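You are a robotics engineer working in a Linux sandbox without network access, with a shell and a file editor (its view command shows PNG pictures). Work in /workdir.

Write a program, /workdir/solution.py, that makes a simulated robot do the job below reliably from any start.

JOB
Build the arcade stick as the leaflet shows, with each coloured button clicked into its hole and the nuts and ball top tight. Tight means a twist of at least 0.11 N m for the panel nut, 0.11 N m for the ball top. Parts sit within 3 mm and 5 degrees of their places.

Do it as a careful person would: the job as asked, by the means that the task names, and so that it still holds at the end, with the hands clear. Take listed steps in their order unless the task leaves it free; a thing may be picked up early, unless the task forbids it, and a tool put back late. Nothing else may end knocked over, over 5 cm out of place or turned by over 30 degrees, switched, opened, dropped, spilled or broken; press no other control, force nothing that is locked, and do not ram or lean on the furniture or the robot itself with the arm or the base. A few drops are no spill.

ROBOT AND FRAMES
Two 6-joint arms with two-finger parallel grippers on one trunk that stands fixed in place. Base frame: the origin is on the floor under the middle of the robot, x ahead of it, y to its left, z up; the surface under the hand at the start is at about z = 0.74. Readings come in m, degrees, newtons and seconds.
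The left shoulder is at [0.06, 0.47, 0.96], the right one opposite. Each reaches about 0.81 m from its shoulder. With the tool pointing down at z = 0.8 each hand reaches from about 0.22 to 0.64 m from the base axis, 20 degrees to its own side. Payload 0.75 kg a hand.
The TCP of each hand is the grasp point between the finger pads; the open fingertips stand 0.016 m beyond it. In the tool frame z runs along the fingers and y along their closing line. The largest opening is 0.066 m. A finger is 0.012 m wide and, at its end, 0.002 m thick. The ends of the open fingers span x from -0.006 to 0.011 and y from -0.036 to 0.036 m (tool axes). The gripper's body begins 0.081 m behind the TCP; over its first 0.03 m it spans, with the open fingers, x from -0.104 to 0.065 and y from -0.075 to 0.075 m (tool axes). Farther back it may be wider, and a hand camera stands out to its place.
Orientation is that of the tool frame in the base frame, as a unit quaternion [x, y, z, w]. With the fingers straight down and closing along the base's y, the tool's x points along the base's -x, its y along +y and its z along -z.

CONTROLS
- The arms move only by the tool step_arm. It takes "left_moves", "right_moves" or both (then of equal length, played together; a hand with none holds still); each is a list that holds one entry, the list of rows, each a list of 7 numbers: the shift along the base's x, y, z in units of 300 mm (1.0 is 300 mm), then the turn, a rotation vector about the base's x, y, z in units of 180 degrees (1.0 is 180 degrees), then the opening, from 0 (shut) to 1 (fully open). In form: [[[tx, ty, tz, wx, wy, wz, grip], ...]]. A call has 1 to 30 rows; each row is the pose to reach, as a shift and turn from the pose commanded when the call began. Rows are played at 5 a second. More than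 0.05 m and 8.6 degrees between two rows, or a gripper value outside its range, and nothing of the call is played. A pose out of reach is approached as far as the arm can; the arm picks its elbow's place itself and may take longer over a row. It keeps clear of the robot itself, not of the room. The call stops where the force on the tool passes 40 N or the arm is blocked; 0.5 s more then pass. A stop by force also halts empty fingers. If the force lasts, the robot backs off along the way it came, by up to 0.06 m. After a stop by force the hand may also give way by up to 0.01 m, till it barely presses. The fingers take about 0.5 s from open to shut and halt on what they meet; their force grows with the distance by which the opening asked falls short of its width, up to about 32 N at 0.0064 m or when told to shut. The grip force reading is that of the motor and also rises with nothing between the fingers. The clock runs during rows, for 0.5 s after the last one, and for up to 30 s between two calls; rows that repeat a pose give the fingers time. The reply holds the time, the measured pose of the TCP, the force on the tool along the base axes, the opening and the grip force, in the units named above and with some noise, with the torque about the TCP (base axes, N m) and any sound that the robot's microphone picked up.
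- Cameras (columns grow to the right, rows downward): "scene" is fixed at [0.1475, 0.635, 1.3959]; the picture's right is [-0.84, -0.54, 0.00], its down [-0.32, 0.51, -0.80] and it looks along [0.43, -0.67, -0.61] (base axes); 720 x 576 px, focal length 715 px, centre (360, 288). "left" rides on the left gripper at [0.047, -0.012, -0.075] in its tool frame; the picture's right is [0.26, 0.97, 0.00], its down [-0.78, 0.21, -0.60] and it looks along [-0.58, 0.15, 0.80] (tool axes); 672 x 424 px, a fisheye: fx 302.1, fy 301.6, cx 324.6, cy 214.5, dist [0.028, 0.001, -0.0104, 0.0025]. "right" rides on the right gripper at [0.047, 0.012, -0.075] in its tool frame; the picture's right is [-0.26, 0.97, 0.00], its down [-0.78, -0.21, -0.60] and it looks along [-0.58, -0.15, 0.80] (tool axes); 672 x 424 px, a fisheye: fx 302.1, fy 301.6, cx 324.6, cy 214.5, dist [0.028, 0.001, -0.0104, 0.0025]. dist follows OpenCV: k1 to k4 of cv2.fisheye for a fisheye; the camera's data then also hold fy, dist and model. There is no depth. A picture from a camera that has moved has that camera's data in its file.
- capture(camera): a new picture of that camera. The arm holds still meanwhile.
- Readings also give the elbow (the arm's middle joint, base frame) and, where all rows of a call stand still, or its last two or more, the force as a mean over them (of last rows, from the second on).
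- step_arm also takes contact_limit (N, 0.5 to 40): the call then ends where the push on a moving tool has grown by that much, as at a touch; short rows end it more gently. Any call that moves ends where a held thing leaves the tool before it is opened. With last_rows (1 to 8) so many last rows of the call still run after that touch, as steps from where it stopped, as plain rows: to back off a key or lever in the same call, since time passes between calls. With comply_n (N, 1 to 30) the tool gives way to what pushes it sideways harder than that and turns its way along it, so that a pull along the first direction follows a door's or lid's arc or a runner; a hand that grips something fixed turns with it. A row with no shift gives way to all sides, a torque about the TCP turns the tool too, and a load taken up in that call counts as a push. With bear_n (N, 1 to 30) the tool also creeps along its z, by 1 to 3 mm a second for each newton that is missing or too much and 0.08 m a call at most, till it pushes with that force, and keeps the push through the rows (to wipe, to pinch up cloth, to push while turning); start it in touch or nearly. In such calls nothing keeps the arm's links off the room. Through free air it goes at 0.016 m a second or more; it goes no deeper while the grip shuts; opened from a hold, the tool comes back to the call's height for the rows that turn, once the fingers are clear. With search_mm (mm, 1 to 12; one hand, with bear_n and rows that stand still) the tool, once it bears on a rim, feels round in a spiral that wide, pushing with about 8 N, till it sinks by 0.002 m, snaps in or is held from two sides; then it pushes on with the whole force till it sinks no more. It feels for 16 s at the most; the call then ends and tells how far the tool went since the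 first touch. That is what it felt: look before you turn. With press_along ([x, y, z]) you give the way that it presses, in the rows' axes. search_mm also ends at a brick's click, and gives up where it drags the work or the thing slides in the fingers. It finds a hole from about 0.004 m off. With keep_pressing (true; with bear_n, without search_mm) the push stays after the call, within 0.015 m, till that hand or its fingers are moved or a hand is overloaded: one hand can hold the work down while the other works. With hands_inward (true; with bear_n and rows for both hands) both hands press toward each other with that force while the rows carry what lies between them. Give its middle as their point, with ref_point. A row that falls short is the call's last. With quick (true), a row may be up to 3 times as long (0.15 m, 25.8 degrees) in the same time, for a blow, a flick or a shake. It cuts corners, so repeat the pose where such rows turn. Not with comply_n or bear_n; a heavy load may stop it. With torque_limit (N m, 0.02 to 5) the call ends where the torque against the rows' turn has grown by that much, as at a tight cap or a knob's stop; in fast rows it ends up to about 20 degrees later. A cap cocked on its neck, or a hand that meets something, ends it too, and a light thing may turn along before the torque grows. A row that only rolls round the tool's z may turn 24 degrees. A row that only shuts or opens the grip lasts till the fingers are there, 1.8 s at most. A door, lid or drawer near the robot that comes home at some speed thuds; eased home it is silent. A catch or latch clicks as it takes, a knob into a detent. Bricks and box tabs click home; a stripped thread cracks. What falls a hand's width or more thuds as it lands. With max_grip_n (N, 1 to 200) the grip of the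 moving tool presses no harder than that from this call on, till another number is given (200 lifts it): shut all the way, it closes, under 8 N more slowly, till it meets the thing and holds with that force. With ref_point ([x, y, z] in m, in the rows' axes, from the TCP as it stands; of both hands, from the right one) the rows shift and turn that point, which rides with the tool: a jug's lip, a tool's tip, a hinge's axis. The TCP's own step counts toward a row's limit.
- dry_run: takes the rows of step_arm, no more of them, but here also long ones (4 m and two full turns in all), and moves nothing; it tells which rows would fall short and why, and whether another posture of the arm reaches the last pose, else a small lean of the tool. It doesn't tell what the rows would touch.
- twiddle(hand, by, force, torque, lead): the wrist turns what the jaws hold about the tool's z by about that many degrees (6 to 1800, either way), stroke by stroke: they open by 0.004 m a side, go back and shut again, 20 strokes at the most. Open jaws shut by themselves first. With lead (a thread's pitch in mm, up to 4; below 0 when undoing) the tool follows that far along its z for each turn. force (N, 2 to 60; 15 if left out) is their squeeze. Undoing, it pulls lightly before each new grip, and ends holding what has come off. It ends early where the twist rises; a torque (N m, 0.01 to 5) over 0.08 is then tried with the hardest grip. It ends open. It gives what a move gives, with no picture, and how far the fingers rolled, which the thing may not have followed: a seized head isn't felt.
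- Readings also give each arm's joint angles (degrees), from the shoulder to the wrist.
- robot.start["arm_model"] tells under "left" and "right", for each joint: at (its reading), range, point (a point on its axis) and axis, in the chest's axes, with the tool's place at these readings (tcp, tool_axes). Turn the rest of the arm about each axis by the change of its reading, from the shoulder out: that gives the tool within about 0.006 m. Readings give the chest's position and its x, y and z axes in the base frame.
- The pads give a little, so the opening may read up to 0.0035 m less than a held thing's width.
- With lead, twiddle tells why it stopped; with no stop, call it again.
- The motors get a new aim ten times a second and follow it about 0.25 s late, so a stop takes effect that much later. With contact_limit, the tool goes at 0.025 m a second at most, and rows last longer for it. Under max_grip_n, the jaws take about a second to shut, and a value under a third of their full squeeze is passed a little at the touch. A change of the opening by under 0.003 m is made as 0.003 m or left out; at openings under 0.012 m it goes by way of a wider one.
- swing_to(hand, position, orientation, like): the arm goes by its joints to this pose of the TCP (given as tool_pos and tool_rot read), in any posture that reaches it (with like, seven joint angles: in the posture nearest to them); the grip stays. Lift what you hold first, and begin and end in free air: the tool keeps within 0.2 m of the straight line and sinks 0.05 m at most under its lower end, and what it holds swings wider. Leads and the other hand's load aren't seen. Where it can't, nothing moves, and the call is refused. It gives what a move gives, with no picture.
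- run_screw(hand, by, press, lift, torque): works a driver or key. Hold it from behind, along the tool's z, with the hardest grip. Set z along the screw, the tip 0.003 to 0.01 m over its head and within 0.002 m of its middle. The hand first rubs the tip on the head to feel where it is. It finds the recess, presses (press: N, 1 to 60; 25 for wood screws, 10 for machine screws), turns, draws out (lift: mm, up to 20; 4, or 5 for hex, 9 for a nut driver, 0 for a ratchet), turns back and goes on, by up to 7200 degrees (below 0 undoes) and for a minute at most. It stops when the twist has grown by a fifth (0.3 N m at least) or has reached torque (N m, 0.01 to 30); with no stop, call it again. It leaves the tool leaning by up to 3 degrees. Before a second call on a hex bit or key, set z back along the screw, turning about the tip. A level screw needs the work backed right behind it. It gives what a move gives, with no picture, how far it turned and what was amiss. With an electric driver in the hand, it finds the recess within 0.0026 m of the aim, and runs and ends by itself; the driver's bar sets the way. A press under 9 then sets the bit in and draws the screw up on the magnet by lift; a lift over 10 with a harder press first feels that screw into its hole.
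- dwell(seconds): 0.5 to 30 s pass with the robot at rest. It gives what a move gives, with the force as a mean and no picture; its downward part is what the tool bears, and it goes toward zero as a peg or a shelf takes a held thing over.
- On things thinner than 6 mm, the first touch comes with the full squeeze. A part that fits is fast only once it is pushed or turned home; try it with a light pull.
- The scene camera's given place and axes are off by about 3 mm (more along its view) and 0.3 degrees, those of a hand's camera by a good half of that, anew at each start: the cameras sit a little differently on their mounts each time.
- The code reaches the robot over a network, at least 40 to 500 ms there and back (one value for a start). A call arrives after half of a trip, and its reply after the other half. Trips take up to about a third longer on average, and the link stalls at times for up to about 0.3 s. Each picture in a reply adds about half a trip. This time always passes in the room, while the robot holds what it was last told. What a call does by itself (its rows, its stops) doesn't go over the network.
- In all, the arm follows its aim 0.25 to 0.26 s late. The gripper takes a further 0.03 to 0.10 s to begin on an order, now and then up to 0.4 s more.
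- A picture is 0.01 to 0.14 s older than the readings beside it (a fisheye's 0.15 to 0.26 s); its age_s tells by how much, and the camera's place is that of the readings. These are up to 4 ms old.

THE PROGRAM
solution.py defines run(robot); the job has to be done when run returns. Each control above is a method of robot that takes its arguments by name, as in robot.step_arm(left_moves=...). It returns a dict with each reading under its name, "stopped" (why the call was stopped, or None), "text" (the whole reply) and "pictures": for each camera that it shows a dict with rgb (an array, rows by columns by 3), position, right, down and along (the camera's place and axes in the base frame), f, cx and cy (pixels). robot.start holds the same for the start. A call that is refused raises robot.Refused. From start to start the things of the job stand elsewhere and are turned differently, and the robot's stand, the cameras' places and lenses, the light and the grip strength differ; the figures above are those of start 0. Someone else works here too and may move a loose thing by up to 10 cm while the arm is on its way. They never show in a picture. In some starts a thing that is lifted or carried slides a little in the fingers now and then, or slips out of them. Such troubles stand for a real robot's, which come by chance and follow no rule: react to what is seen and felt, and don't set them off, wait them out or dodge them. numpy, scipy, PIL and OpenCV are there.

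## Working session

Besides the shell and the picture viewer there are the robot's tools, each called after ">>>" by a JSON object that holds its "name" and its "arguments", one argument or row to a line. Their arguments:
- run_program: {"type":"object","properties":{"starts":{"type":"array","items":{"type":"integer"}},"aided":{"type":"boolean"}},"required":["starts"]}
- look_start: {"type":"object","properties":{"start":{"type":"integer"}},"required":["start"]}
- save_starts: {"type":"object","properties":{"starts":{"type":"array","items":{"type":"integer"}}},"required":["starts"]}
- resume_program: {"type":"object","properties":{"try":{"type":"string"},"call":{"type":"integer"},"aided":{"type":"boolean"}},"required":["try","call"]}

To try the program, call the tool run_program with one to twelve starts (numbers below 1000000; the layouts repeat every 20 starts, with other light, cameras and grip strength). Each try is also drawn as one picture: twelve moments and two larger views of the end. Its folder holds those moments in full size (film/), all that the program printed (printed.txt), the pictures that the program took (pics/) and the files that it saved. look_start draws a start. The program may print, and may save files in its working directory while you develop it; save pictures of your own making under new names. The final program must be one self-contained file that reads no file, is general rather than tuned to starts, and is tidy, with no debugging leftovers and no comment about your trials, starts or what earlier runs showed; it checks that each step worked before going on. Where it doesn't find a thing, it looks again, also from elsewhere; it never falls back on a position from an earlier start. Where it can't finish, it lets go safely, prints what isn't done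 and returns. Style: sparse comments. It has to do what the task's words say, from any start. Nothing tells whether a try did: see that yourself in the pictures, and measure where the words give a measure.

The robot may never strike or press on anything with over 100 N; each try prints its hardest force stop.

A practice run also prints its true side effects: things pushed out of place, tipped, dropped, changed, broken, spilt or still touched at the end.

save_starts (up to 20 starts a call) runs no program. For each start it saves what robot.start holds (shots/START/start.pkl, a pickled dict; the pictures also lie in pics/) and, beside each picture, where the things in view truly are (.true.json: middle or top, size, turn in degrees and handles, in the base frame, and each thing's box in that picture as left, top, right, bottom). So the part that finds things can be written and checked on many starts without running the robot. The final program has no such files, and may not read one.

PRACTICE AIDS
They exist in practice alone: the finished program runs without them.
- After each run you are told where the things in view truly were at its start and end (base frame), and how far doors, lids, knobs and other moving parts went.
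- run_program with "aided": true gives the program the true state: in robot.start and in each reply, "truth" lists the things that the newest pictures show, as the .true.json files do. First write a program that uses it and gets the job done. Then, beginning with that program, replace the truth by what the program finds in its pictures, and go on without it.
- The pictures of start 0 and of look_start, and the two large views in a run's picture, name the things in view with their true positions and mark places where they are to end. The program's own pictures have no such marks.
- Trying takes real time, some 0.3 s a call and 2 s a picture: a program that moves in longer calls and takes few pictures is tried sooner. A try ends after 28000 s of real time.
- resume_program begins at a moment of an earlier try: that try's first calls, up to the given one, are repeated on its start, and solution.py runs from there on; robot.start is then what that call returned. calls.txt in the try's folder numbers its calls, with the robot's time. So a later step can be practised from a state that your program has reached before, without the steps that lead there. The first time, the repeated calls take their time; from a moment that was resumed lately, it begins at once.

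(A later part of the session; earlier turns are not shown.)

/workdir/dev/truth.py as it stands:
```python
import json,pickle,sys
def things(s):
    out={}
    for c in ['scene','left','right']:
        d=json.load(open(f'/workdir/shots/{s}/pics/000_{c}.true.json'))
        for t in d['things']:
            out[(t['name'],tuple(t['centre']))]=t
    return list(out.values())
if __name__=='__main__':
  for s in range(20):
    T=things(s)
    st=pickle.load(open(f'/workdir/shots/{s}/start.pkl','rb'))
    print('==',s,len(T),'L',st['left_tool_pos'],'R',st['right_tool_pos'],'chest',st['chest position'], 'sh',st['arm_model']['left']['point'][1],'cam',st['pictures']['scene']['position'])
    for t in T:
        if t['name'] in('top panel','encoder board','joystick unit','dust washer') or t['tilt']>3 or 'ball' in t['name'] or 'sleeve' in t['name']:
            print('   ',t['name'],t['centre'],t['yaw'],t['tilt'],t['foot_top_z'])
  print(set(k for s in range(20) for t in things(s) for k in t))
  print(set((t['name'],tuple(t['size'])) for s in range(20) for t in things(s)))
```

```bash
cd /workdir; cat > dev/mont.py <<'E'
import sys
from PIL import Image, ImageDraw
def mont(files,out,cols=2,scale=1.0,crop=None):
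    ims=[Image.open(f).convert('RGB') for f in files]
    if crop: ims=[i.crop(crop) for i in ims]
    ims=[i.resize((int(i.width*scale),int(i.height*scale)),Image.LANCZOS) for i in ims]
    w=max(i.width for i in ims);h=max(i.height for i in ims)
    M=Image.new('RGB',(w*min(cols,len(ims)),h*((len(ims)+cols-1)//cols)))
    for k,(i,f) in enumerate(zip(ims,files)):
        ImageDraw.Draw(i).text((3,3),f.split('/')[-1][:-4],fill=(255,0,255),font_size=14)
        M.paste(i,(w*(k%cols),h*(k//cols)))
    M.save(out)
if __name__=='__main__':
    a=sys.argv[1:]
    crop=None
    if a[0].startswith('c='): crop=tuple(map(int,a.pop(0)[2:].split(',')))
    mont(a[2:],'/workdir/v/a.png',int(a[0]),float(a[1]),crop)
E
P=runs/002_start0/pics; python3 dev/mont.py 2 1.5 $P/009_right.png $P/020_left.png $P/022_left.png $P/025_left.png $P/014_right.png $P/027_left.png
```

```text
(no output)
```

View /workdir/v/a.png

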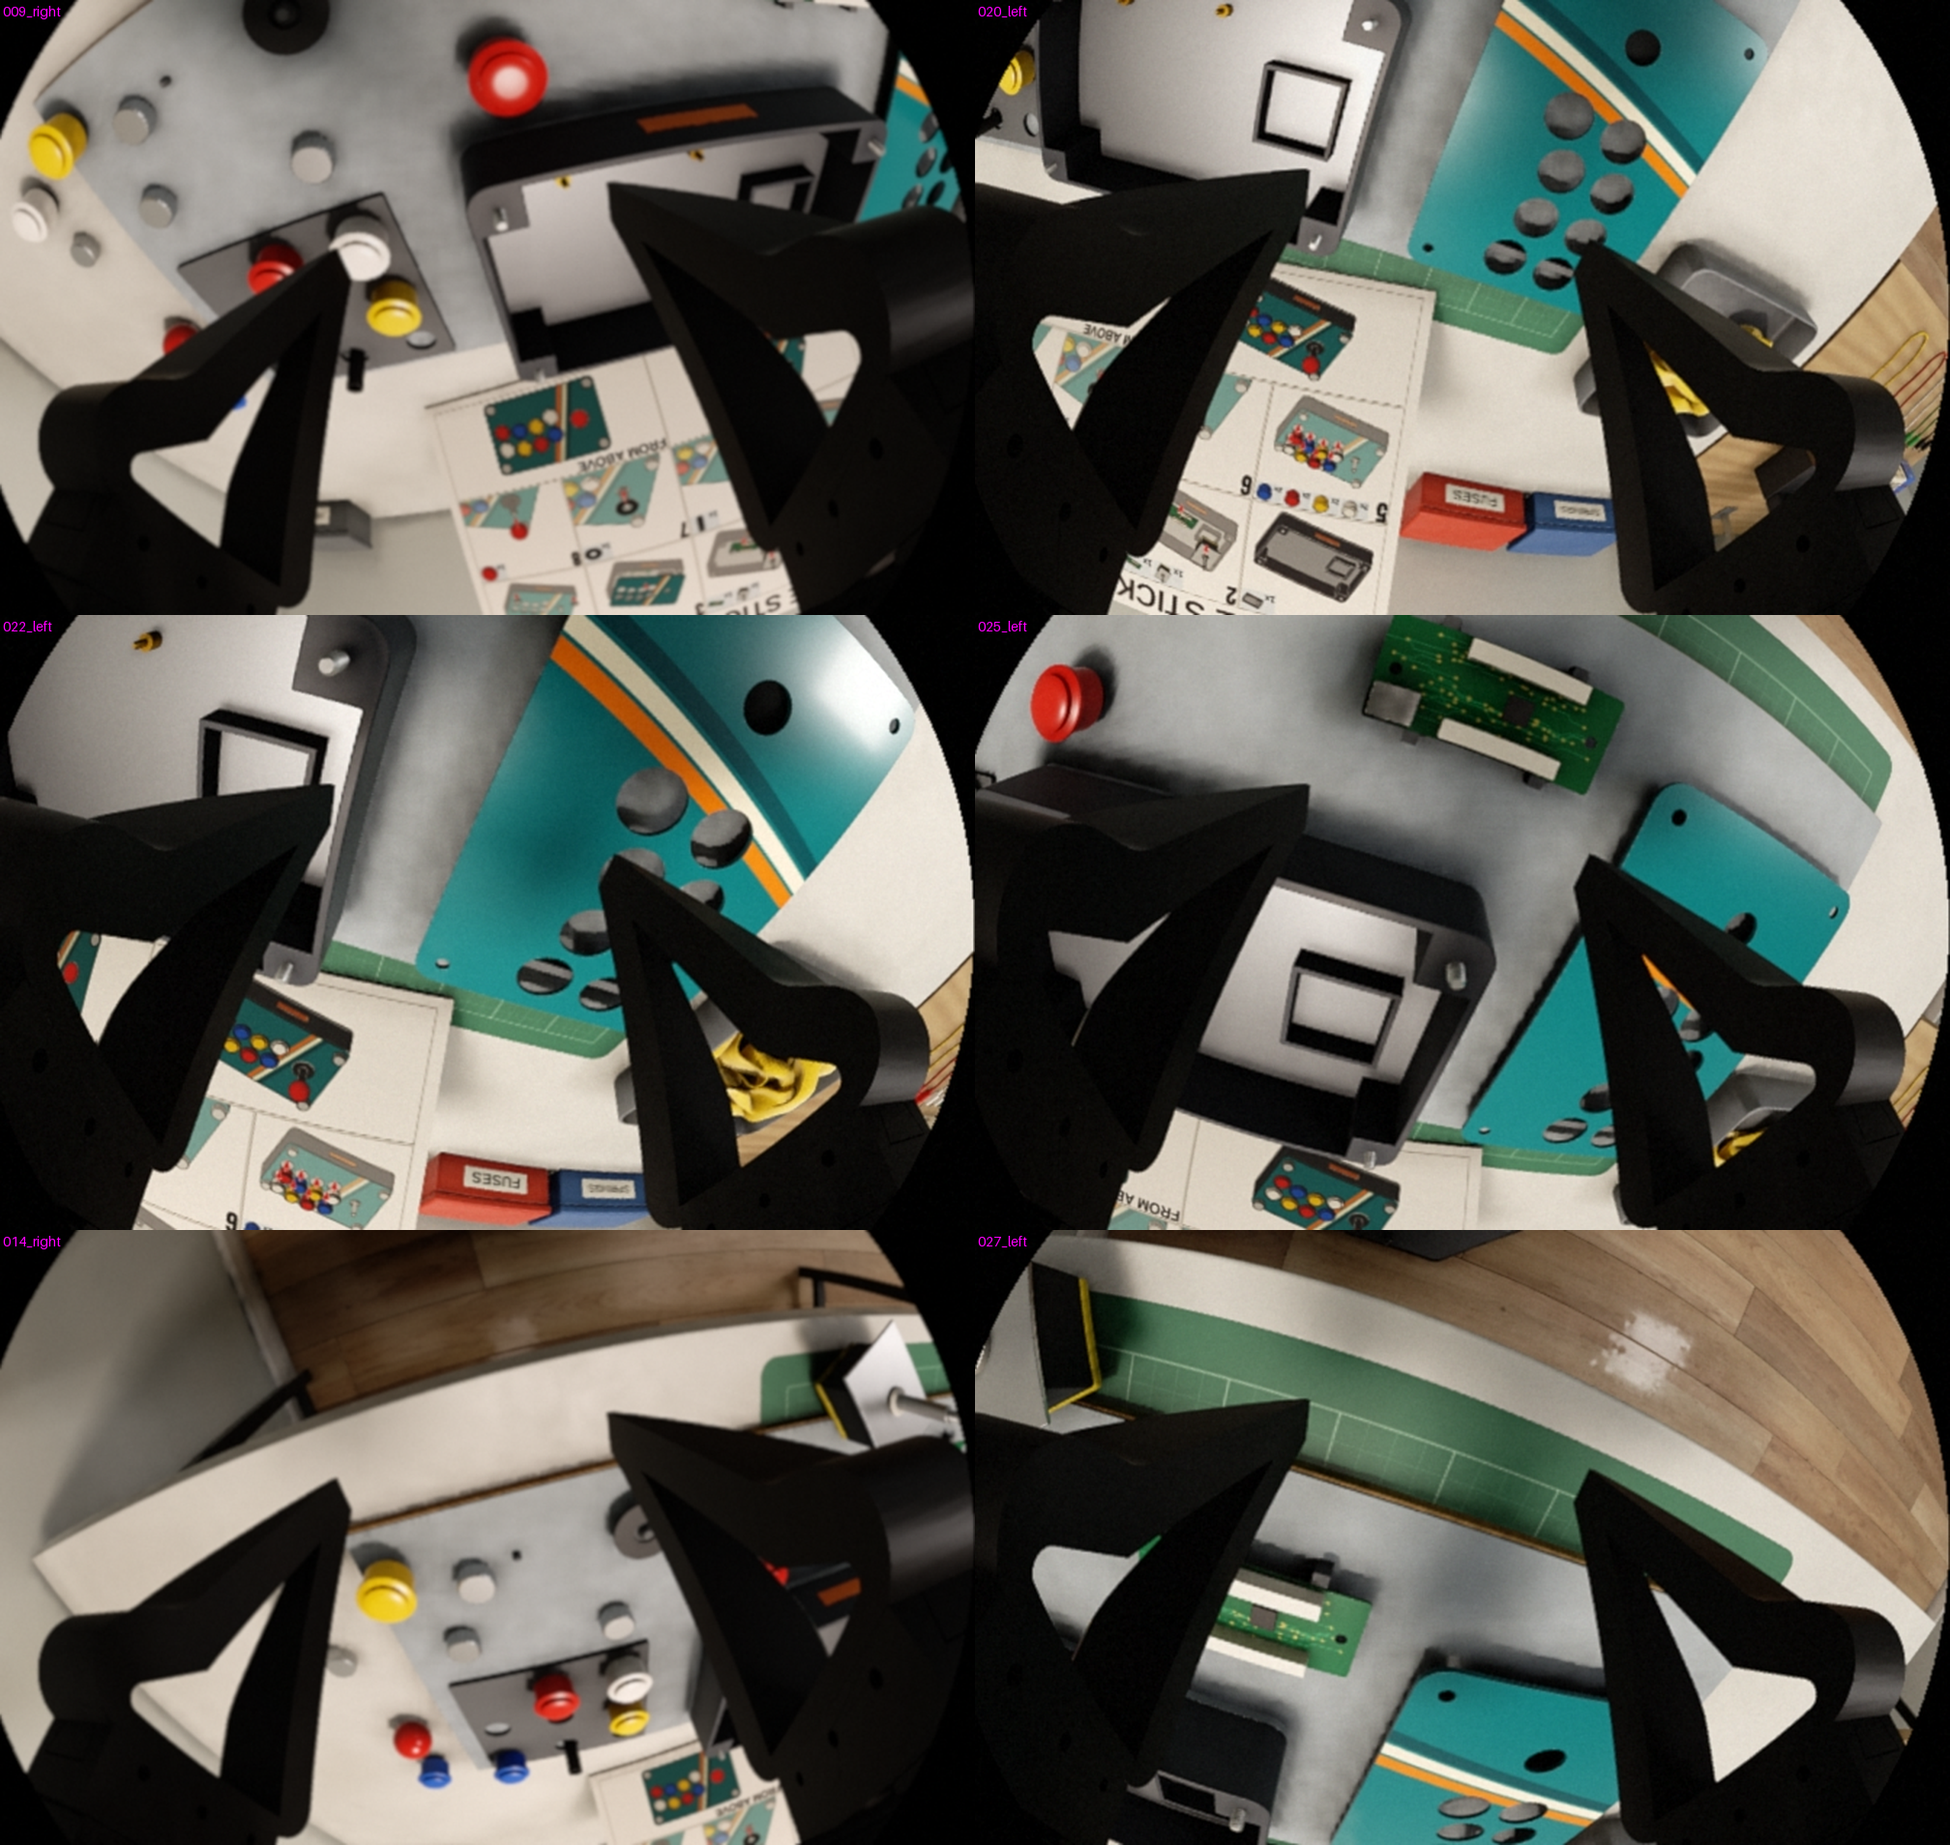

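```bash
cd /workdir; cat > dev/cam.py <<'E'
import numpy as np, cv2, json
from PIL import Image
class Cam:
    def __init__(s,d):
        s.p=np.array(d['position'],float)
        R=np.array([d['right'],d['down'],d['along']],float).T
        u,_,v=np.linalg.svd(R); s.R=u@v
        s.f=np.array([d['f'],d.get('fy',d['f'])]); s.c=np.array([d['cx'],d['cy']])
        s.k=np.array(d['dist']) if d.get('model')=='fisheye' else None
        s.rgb=d.get('rgb')
    def proj(s,P):
        q=(np.asarray(P,float)-s.p)@s.R
        if s.k is None: return q[...,:2]/q[...,2:]*s.f+s.c
        r=np.linalg.norm(q[...,:2],axis=-1); t=np.arctan2(r,q[...,2]); t2=t*t
        td=t*(1+t2*(s.k[0]+t2*(s.k[1]+t2*(s.k[2]+t2*s.k[3]))))
        return q[...,:2]*(td/np.maximum(r,1e-12))[...,None]*s.f+s.c
    def ray(s,uv):
        m=(np.asarray(uv,float)-s.c)/s.f
        if s.k is None: d=np.concatenate([m,np.ones(m.shape[:-1]+(1,))],-1)
        else:
            td=np.linalg.norm(m,axis=-1); t=td.copy()
            for _ in range(8):
                t2=t*t; t=td/(1+t2*(s.k[0]+t2*(s.k[1]+t2*(s.k[2]+t2*s.k[3]))))
            d=np.concatenate([m*(np.sin(t)/np.maximum(td,1e-12))[...,None],np.cos(t)[...,None]],-1)
        d=d@s.R.T
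        return d/np.linalg.norm(d,axis=-1,keepdims=True)
    def hit(s,uv,z):
        d=s.ray(uv); return s.p+d*((z-s.p[2])/d[...,2])[...,None]
    def plane(s,o,ex,ey,w,h):
        g=np.array(o)+np.arange(w)[None,:,None]*np.array(ex)+np.arange(h)[:,None,None]*np.array(ey)
        uv=s.proj(g).astype(np.float32)
        return cv2.remap(s.rgb,uv[...,0],uv[...,1],cv2.INTER_CUBIC)
def load(f):
    f=f[:-4] if f.endswith('.png') else f
    d=json.load(open(f+'.json')); d['rgb']=np.array(Image.open(f+'.png').convert('RGB'))
    return Cam(d)
def save(a,f='/workdir/v/a.png'): Image.fromarray(np.clip(a,0,255).astype(np.uint8)).save(f)
E
cat > dev/t1.py <<'E'
from cam import *
from truth import things
ims=[]
for s in [3,13,9,7,12,17]:
    c=load(f'/workdir/shots/{s}/pics/000_scene')
    b=[t for t in things(s) if t['name']=='encoder board'][0]['centre']
    o=np.array([b[0]+0.52,b[1]+0.18,0.74]) 
    # leaflet plane guess
    im=c.plane([b[0]+0.31,b[1]+0.14,0.74]+np.array([np.cos(np.radians(55)),0,np.sin(np.radians(55))])*0.30,[0,-0.0005,0],-np.array([np.cos(np.radians(55)),0,np.sin(np.radians(55))])*0.0005,900,640)
    ims.append(im)
save(np.vstack([np.hstack(ims[:2]),np.hstack(ims[2:4]),np.hstack(ims[4:])]))
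E
cd dev; python3 t1.py
```

```text
(no output)
```

View /workdir/v/a.png

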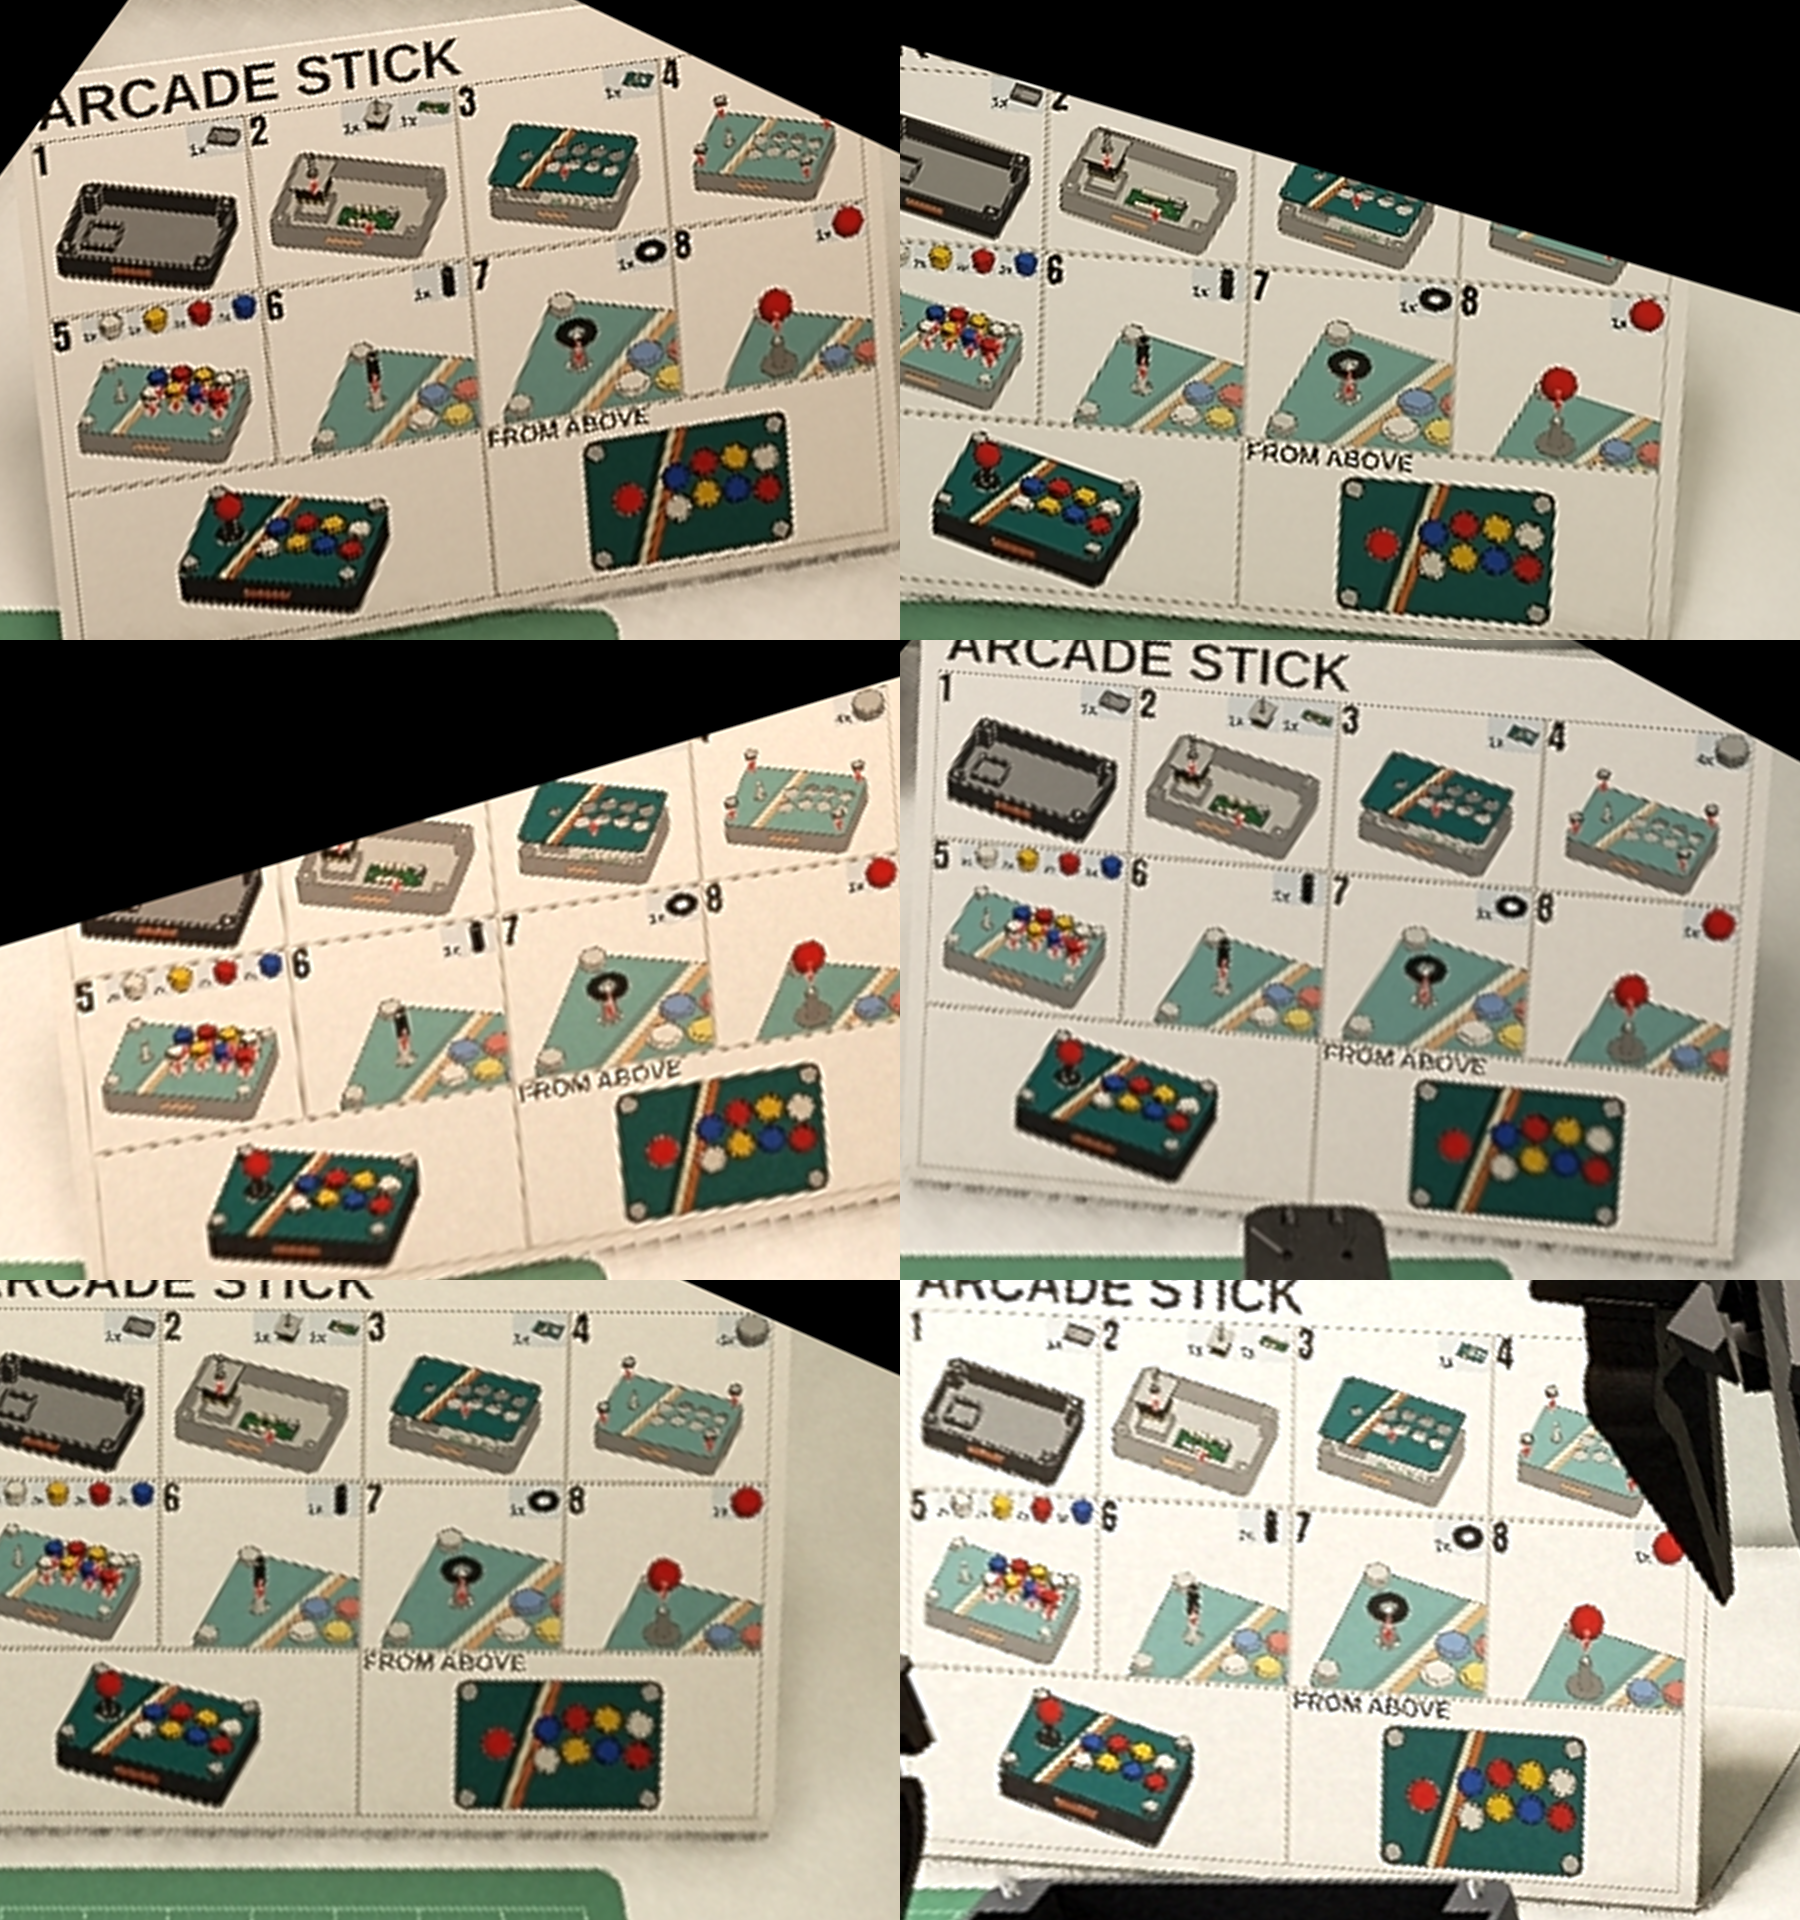

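```bash
cd /workdir/dev; cat > t1.py <<'E'
from cam import *
from truth import things
ims=[]
for s in range(20):
    c=load(f'/workdir/shots/{s}/pics/000_scene')
    b=[t for t in things(s) if t['name']=='encoder board'][0]['centre']
    u=np.array([np.cos(np.radians(55)),0,np.sin(np.radians(55))])
    ims.append(c.plane([b[0]+0.31,b[1]-0.06,0.74]+u*0.14,[0,-0.0008,0],-u*0.0008,300,200))
save(np.vstack([np.hstack(ims[i:i+5]) for i in range(0,20,5)]),'/workdir/v/b.png')
c=load('/workdir/runs/002_start0/pics/002_scene')
ims=[]
for s in [13,9]:
    c=load(f'/workdir/shots/{s}/pics/000_scene')
    b=[t for t in things(s) if t['name']=='encoder board'][0]['centre']
    im=c.plane([b[0]+0.30,b[1]+0.28,0.75],[0,-0.0005,0],[-0.0005,0,0],1700,900).copy()
    for k in range(0,1700,100): cv2.line(im,(k,0),(k,15),(255,0,255)); cv2.putText(im,f'{0.28-k*0.0005:.2f}',(k,28),0,0.45,(255,0,255))
    for k in range(0,900,100): cv2.line(im,(0,k),(15,k),(255,0,255)); cv2.putText(im,f'{0.30-k*0.0005:.2f}',(16,k+5),0,0.45,(255,0,255))
    ims.append(im)
save(np.vstack(ims))
E
python3 t1.py
```

```text
(no output)
```

View /workdir/v/b.png

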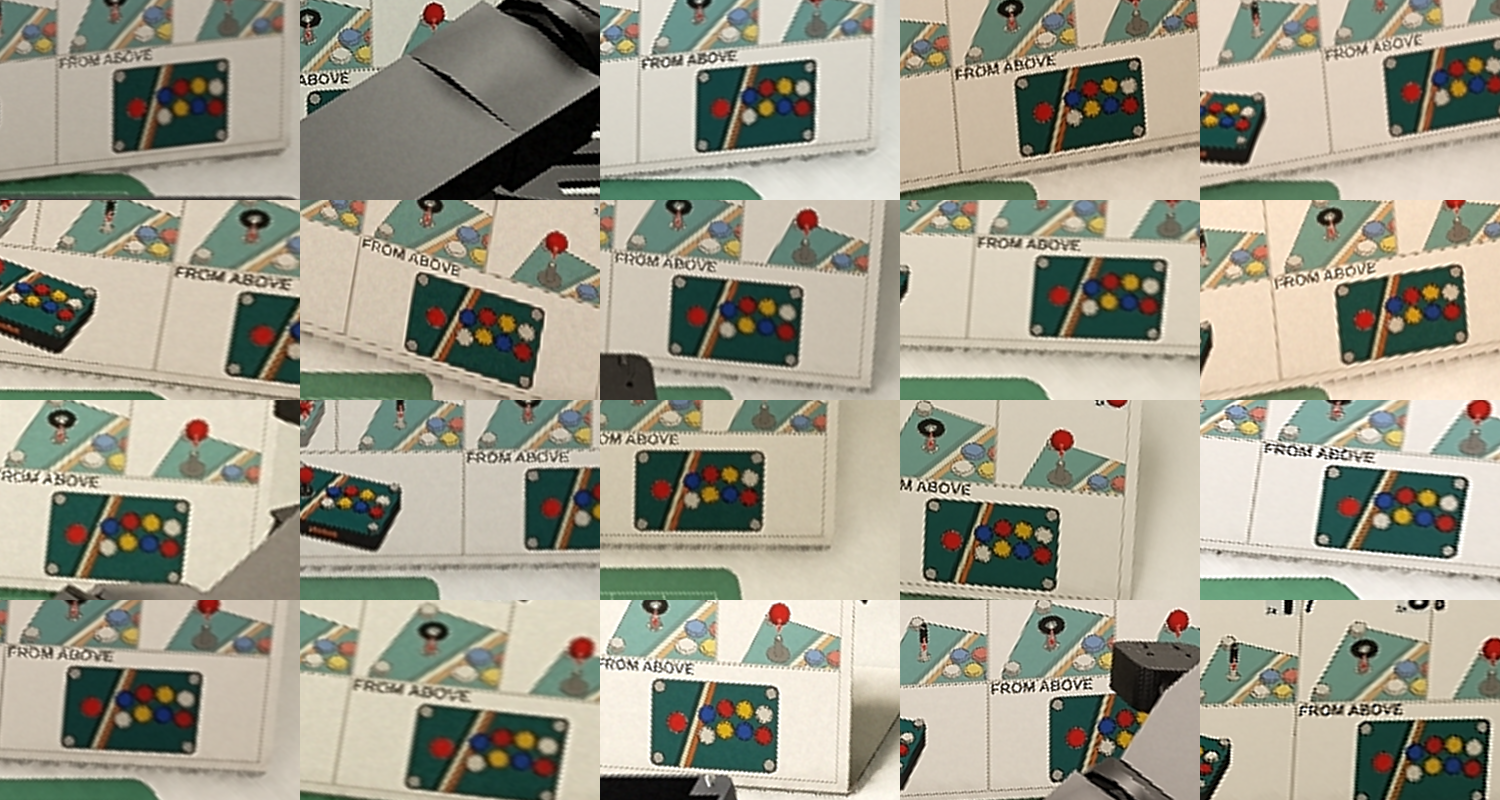

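View /workdir/v/a.png

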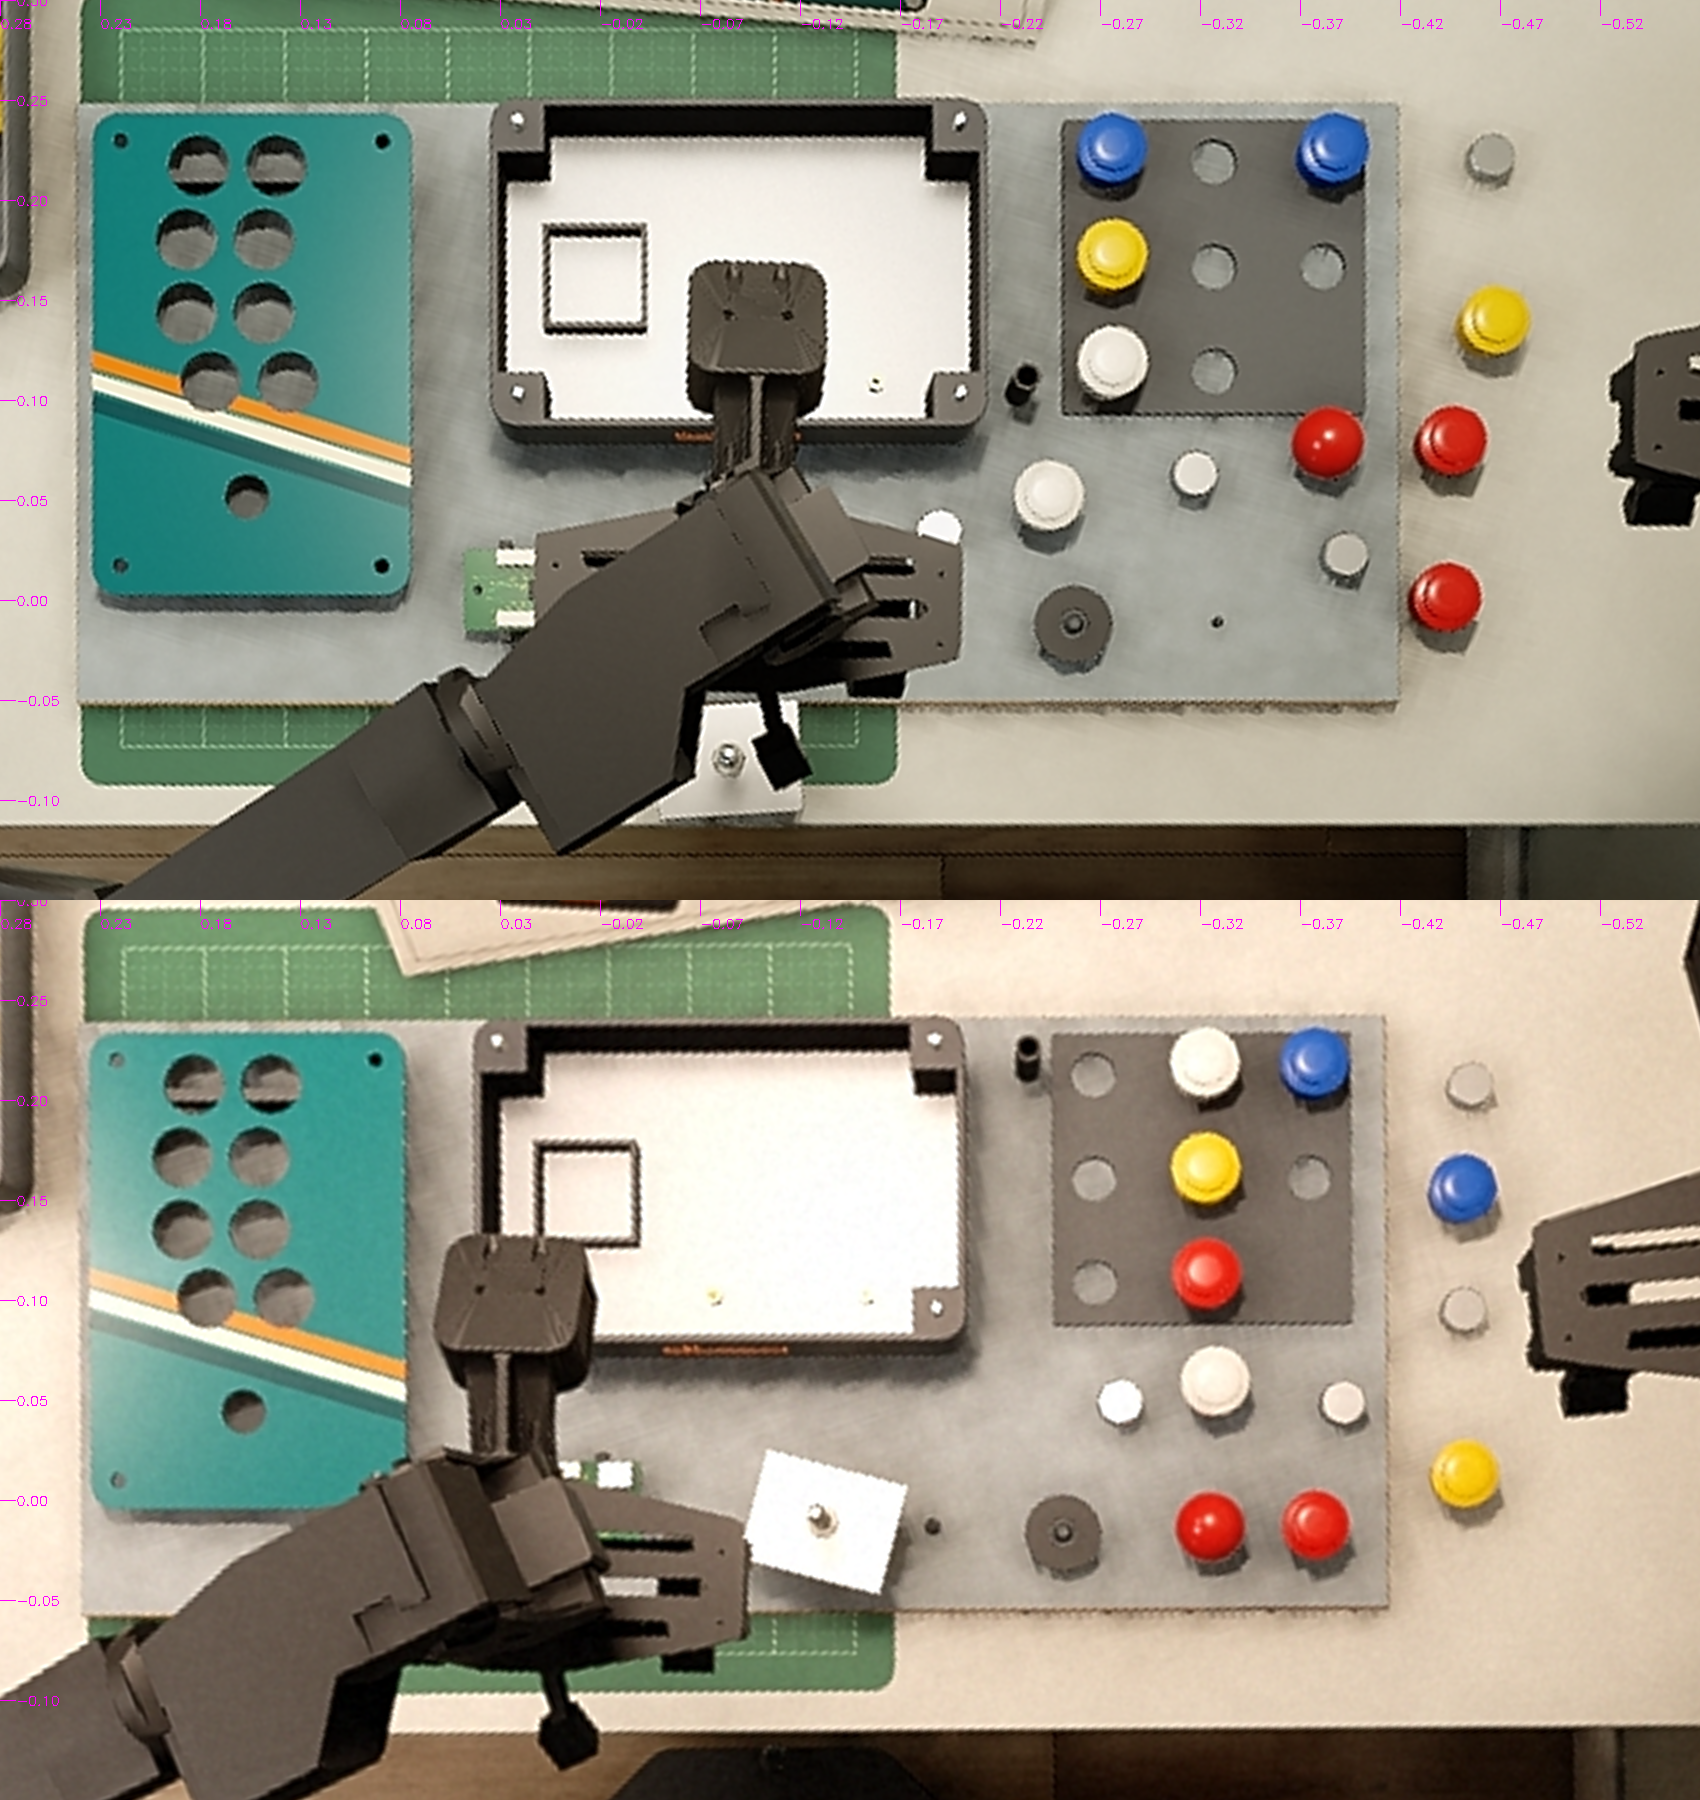

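```bash
cd /workdir; cat > dev/explib.py <<'E'
import numpy as np, time, pickle
from scipy.spatial.transform import Rotation as Rot

DOWN = np.diag([-1., 1., -1.])
def Rx(a): return Rot.from_euler('x', a, degrees=True).as_matrix()
def Ry(a): return Rot.from_euler('y', a, degrees=True).as_matrix()
def Rz(a): return Rot.from_euler('z', a, degrees=True).as_matrix()
SH = {'left': np.array([0.06, 0.47]), 'right': np.array([0.06, -0.47])}
def lean(h, p, a, roll=0):
    d = np.array(p[:2]) - SH[h]
    return Rz(np.degrees(np.arctan2(d[1], d[0]))) @ Ry(-a) @ DOWN @ Rz(roll)

class X:
    def __init__(s, robot):
        s.r = robot; s.last = robot.start; s.log = [('start', {}, s.strip(robot.start))]
        s.g = {'left': 1.0, 'right': 1.0}
        s.cmd = {h: s.pose(h) for h in s.g}
    def strip(s, r): return {k: v for k, v in r.items() if k != 'pictures'}
    def pose(s, h): return np.array(s.last[h + '_tool_pos']), Rot.from_quat(s.last[h + '_tool_rot']).as_matrix()
    def call(s, name, **kw):
        r = getattr(s.r, name)(**kw)
        if 'clock' in r: s.last = r
        s.log.append((name, kw, s.strip(r)))
        extra = [l for l in r['text'].split('\n') if l.split(':')[0] not in r and 'joints allow' not in l]
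        if extra or r['stopped']: print('   >>', name, r['stopped'], extra)
        return r
    def show(s, h, tag=''):
        p, R = s.pose(h); pc, Rc = s.cmd[h]
        print(len(s.log) - 1, tag, h, 't', s.last['clock'], 'p', p, 'err', np.round((p - pc) * 1e3, 1), np.round(Rot.from_matrix(R @ Rc.T).as_rotvec(degrees=True), 1), 'F', s.last.get(h + '_mean force', s.last[h + '_wrist_force']), 'w', s.last[h + '_gripper_width'], s.last[h + '_grasp_force'])
    def move(s, h, p, R=None, g=None, hold=2, step=0.03, **kw):
        p0, R0 = s.cmd[h]
        p = np.array(p, float); R = R0 if R is None else R
        if g is not None: s.g[h] = g
        rv = Rot.from_matrix(R @ R0.T).as_rotvec()
        n = int(max(np.linalg.norm(p - p0) / step, np.degrees(np.linalg.norm(rv)) / 7.5)) + 1
        rows = [list((p - p0) * k / n / 0.3) + list(rv * k / n / np.pi) + [s.g[h]] for k in range(1, n + 1)]
        rows += [rows[-1]] * min(hold, 30 - n)
        r = s.call('step_arm', **{h + '_moves': [[[float(x) for x in w] for w in rows]]}, **kw)
        s.cmd[h] = (p, R)
        s.show(h)
        if r['stopped'] or 'out of reach' in r['text']: s.cmd[h] = s.pose(h)
        return r
    def swing(s, h, p, R, **kw):
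        s.call('swing_to', hand=h, position=[float(x) for x in p], orientation=[float(x) for x in Rot.from_matrix(R).as_quat()], **kw)
        s.cmd[h] = (np.array(p, float), R); s.show(h, 'swing')
    def cap(s, c):
        r = s.call('capture', camera=c)
        p = dict(r['pictures'][c]); p['reading'] = s.strip(s.last); p['cam'] = c; p['truth'] = r.get('truth')
        s.log.append(('pic', {}, p)); print(len(s.log) - 1, 'pic', c)
        return p
    def done(s): pickle.dump(s.log, open('log.pkl', 'wb'))
E
cat > dev/mk.sh <<'E'
#!/bin/bash
cat /workdir/dev/explib.py /workdir/dev/$1 > /workdir/solution.py
E
chmod +x dev/mk.sh
cat > dev/e1.py <<'E'

def run(robot):
    x = X(robot)
    try:
        h = 'left'
        x.move(h, [0.40, 0.08, 0.92], lean(h, [0.43, 0.02], 10), g=0)
        x.cap(h)
        x.move(h, [0.435, 0.02, 0.86])
        x.cap(h)
        x.move(h, [0.435, 0.02, 0.795], step=0.01)
        x.cap(h)
        for k in range(14):
            r = x.move(h, x.cmd[h][0] + [-0.006, 0, 0], step=0.003)
            if np.linalg.norm(r['left_wrist_force']) > 18: break
        x.cap(h); x.cap('scene')
        x.move(h, [0.435, 0.02, 0.80], step=0.01)
        x.move(h, [0.42, 0.05, 0.87], g=1)
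        for ax in range(3):
            for sg in (1, -1):
                for k in range(8):
                    d = np.zeros(3); d[ax] = sg * 0.002
                    x.move(h, x.cmd[h][0] + d, hold=0)
        for k in range(4):
            x.call('dwell', seconds=2); x.show(h)
    finally:
        x.done()
E
dev/mk.sh e1.py
```

```text
(no output)
```

>>> {"name": "run_program", "arguments": {
  "starts": [7]
}}

```text
start 7: the program ran to its end; ended at 85 s after 75 calls; force stops 0; side effects: none; picture: runs/003_start7/film.png
truly, at the start (base frame, m): encoder board middle [0.3, 0.08, 0.766], turned -90.0 degrees; joystick unit middle [0.259, -0.077, 0.794], turned -45.0 degrees; top panel middle [0.415, 0.228, 0.765], turned 0.0 degrees; shaft sleeve middle [0.38, -0.149, 0.768], turned 173.0 degrees; dust washer middle [0.283, -0.175, 0.761], turned -90.0 degrees; panel nut middle [0.347, -0.156, 0.756], turned -90.0 degrees; panel nut middle [0.498, -0.347, 0.752], turned 23.0 degrees; panel nut middle [0.333, -0.106, 0.756], turned -118.0 degrees; panel nut middle [0.316, -0.31, 0.756], turned -53.0 degrees; blue arcade button middle [0.377, -0.353, 0.757], turned -4.0 degrees; red arcade button middle [0.409, -0.246, 0.765], turned -90.0 degrees; yellow arcade button middle [0.461, -0.246, 0.765], turned -90.0 degrees; white arcade button middle [0.513, -0.246, 0.765], turned -90.0 degrees; white arcade button middle [0.409, -0.192, 0.765], turned -90.0 degrees; yellow arcade button middle [0.461, -0.192, 0.765], turned -90.0 degrees; blue arcade button middle [0.315, -0.24, 0.765], turned -125.0 degrees
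truly, at the end (base frame, m): encoder board middle [0.3, 0.08, 0.766], turned -90.0 degrees; joystick unit middle [0.259, -0.077, 0.794], turned -45.0 degrees; top panel middle [0.415, 0.228, 0.765], turned 0.0 degrees; shaft sleeve middle [0.38, -0.149, 0.768], turned 173.0 degrees; dust washer middle [0.283, -0.175, 0.761], turned -90.0 degrees; panel nut middle [0.347, -0.156, 0.756], turned -90.0 degrees; panel nut middle [0.498, -0.347, 0.752], turned 24.0 degrees; panel nut middle [0.333, -0.106, 0.756], turned -118.0 degrees; panel nut middle [0.316, -0.31, 0.756], turned -53.0 degrees; blue arcade button middle [0.377, -0.353, 0.756], turned -4.0 degrees; red arcade button middle [0.409, -0.246, 0.765], turned -90.0 degrees; yellow arcade button middle [0.461, -0.246, 0.765], turned -90.0 degrees; white arcade button middle [0.513, -0.246, 0.765], turned -90.0 degrees; white arcade button middle [0.409, -0.192, 0.765], turned -90.0 degrees; yellow arcade button middle [0.461, -0.192, 0.765], turned -90.0 degrees; blue arcade button middle [0.315, -0.24, 0.765], turned -124.0 degrees
-0.2] F [-4.4, 6.1, 0.4] w 0.0658 0.0
59  left t 60.1 p [0.419  0.0557 0.8723] err [-1.   3.7  2.3] [-0.6  1.3 -0.2] F [-5.0, 5.8, -0.2] w 0.0658 0.1
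60  left t 61.0 p [0.4186 0.0536 0.8719] err [-1.4  3.6  1.9] [-0.6  1.3 -0.2] F [-4.4, 5.0, 0.5] w 0.0658 0.1
61  left t 61.8 p [0.4185 0.0529 0.8735] err [-1.5  2.9  1.5] [-0.5  1.3 -0.2] F [-5.7, 6.9, 0.3] w 0.0658 0.0
62  left t 62.6 p [0.4184 0.0529 0.8736] err [-1.6  2.9 -0.4] [-0.5  1.3 -0.2] F [-2.6, 3.4, 0.2] w 0.0658 0.0
63  left t 63.5 p [0.4181 0.053  0.8747] err [-1.9  3.  -1.3] [-0.4  1.5 -0.2] F [-4.6, 4.3, -0.8] w 0.0658 0.1
64  left t 64.3 p [0.4176 0.0534 0.8747] err [-2.4  3.4 -3.3] [-0.2  1.6 -0.3] F [-3.6, 3.7, 0.0] w 0.0658 0.2
65  left t 65.2 p [0.4178 0.0532 0.8761] err [-2.2  3.2 -3.9] [-0.2  1.7 -0.3] F [-3.5, 3.9, -1.2] w 0.0658 0.0
66  left t 66.0 p [0.4181 0.0531 0.8771] err [-1.9  3.1 -4.9] [-0.2  1.7 -0.3] F [-2.8, 4.3, -1.5] w 0.0658 0.0
67  left t 66.9 p [0.4178 0.0534 0.8772] err [-2.2  3.4 -6.8] [ 0.   1.9 -0.3] F [-1.9, 1.7, -0.8] w 0.0658 0.1
68  left t 67.7 p [0.4175 0.0536 0.8784] err [-2.5  3.6 -7.6] [ 0.2  1.9 -0.3] F [-2.0, 2.5, -1.2] w 0.0658 0.1
69  left t 68.6 p [0.4181 0.053  0.8796] err [-1.9  3.  -4.4] [-0.   1.8 -0.3] F [-2.7, 3.5, -2.0] w 0.0658 0.1
70  left t 69.5 p [0.4188 0.052  0.88  ] err [-1.2  2.  -2. ] [-0.2  1.6 -0.3] F [1.6, -2.1, -0.6] w 0.0658 0.0
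71  left t 70.3 p [0.4194 0.0518 0.8801] err [-0.6  1.8  0.1] [-0.4  1.4 -0.2] F [1.7, -1.7, 1.5] w 0.0658 0.1
72  left t 71.2 p [0.4198 0.0508 0.88  ] err [-0.2  0.8  2. ] [-0.6  1.1 -0.1] F [2.7, -2.5, 1.7] w 0.0658 0.1
73  left t 72.0 p [0.4191 0.0512 0.8775] err [-0.9  1.2  1.5] [-0.6  1.4 -0.2] F [2.9, -3.6, 1.1] w 0.0658 0.0
74  left t 72.9 p [0.4191 0.0511 0.8771] err [-0.9  1.1  3.1] [-0.5  1.2 -0.2] F [0.5, -0.7, 1.2] w 0.0658 0.1
75  left t 73.7 p [0.4192 0.0509 0.8758] err [-0.8  0.9  3.8] [-0.7  1.2 -0.2] F [2.2, -2.3, 1.1] w 0.0658 0.2
76  left t 74.5 p [0.4194 0.0507 0.8755] err [-0.6  0.7  5.5] [-0.8  1.  -0.1] F [1.8, -1.8, 1.0] w 0.0658 0.0
77  left t 77.2 p [0.4192 0.0509 0.8746] err [-0.8  0.9  4.6] [-0.7  1.1 -0.2] F [1.59, -1.53, 1.39] w 0.0658 0.0
78  left t 79.8 p [0.4188 0.0511 0.874 ] err [-1.2  1.1  4. ] [-0.7  1.2 -0.2] F [1.13, -1.15, 1.45] w 0.0658 0.0
79  left t 82.4 p [0.4186 0.0513 0.8735] err [-1.4  1.3  3.5] [-0.6  1.1 -0.1] F [0.83, -0.81, 1.24] w 0.0658 0.1
80  left t 85.1 p [0.4186 0.0516 0.8732] err [-1.4  1.6  3.2] [-0.6  1.1 -0.1] F [0.59, -0.59, 1.01] w 0.0658 0.0
```

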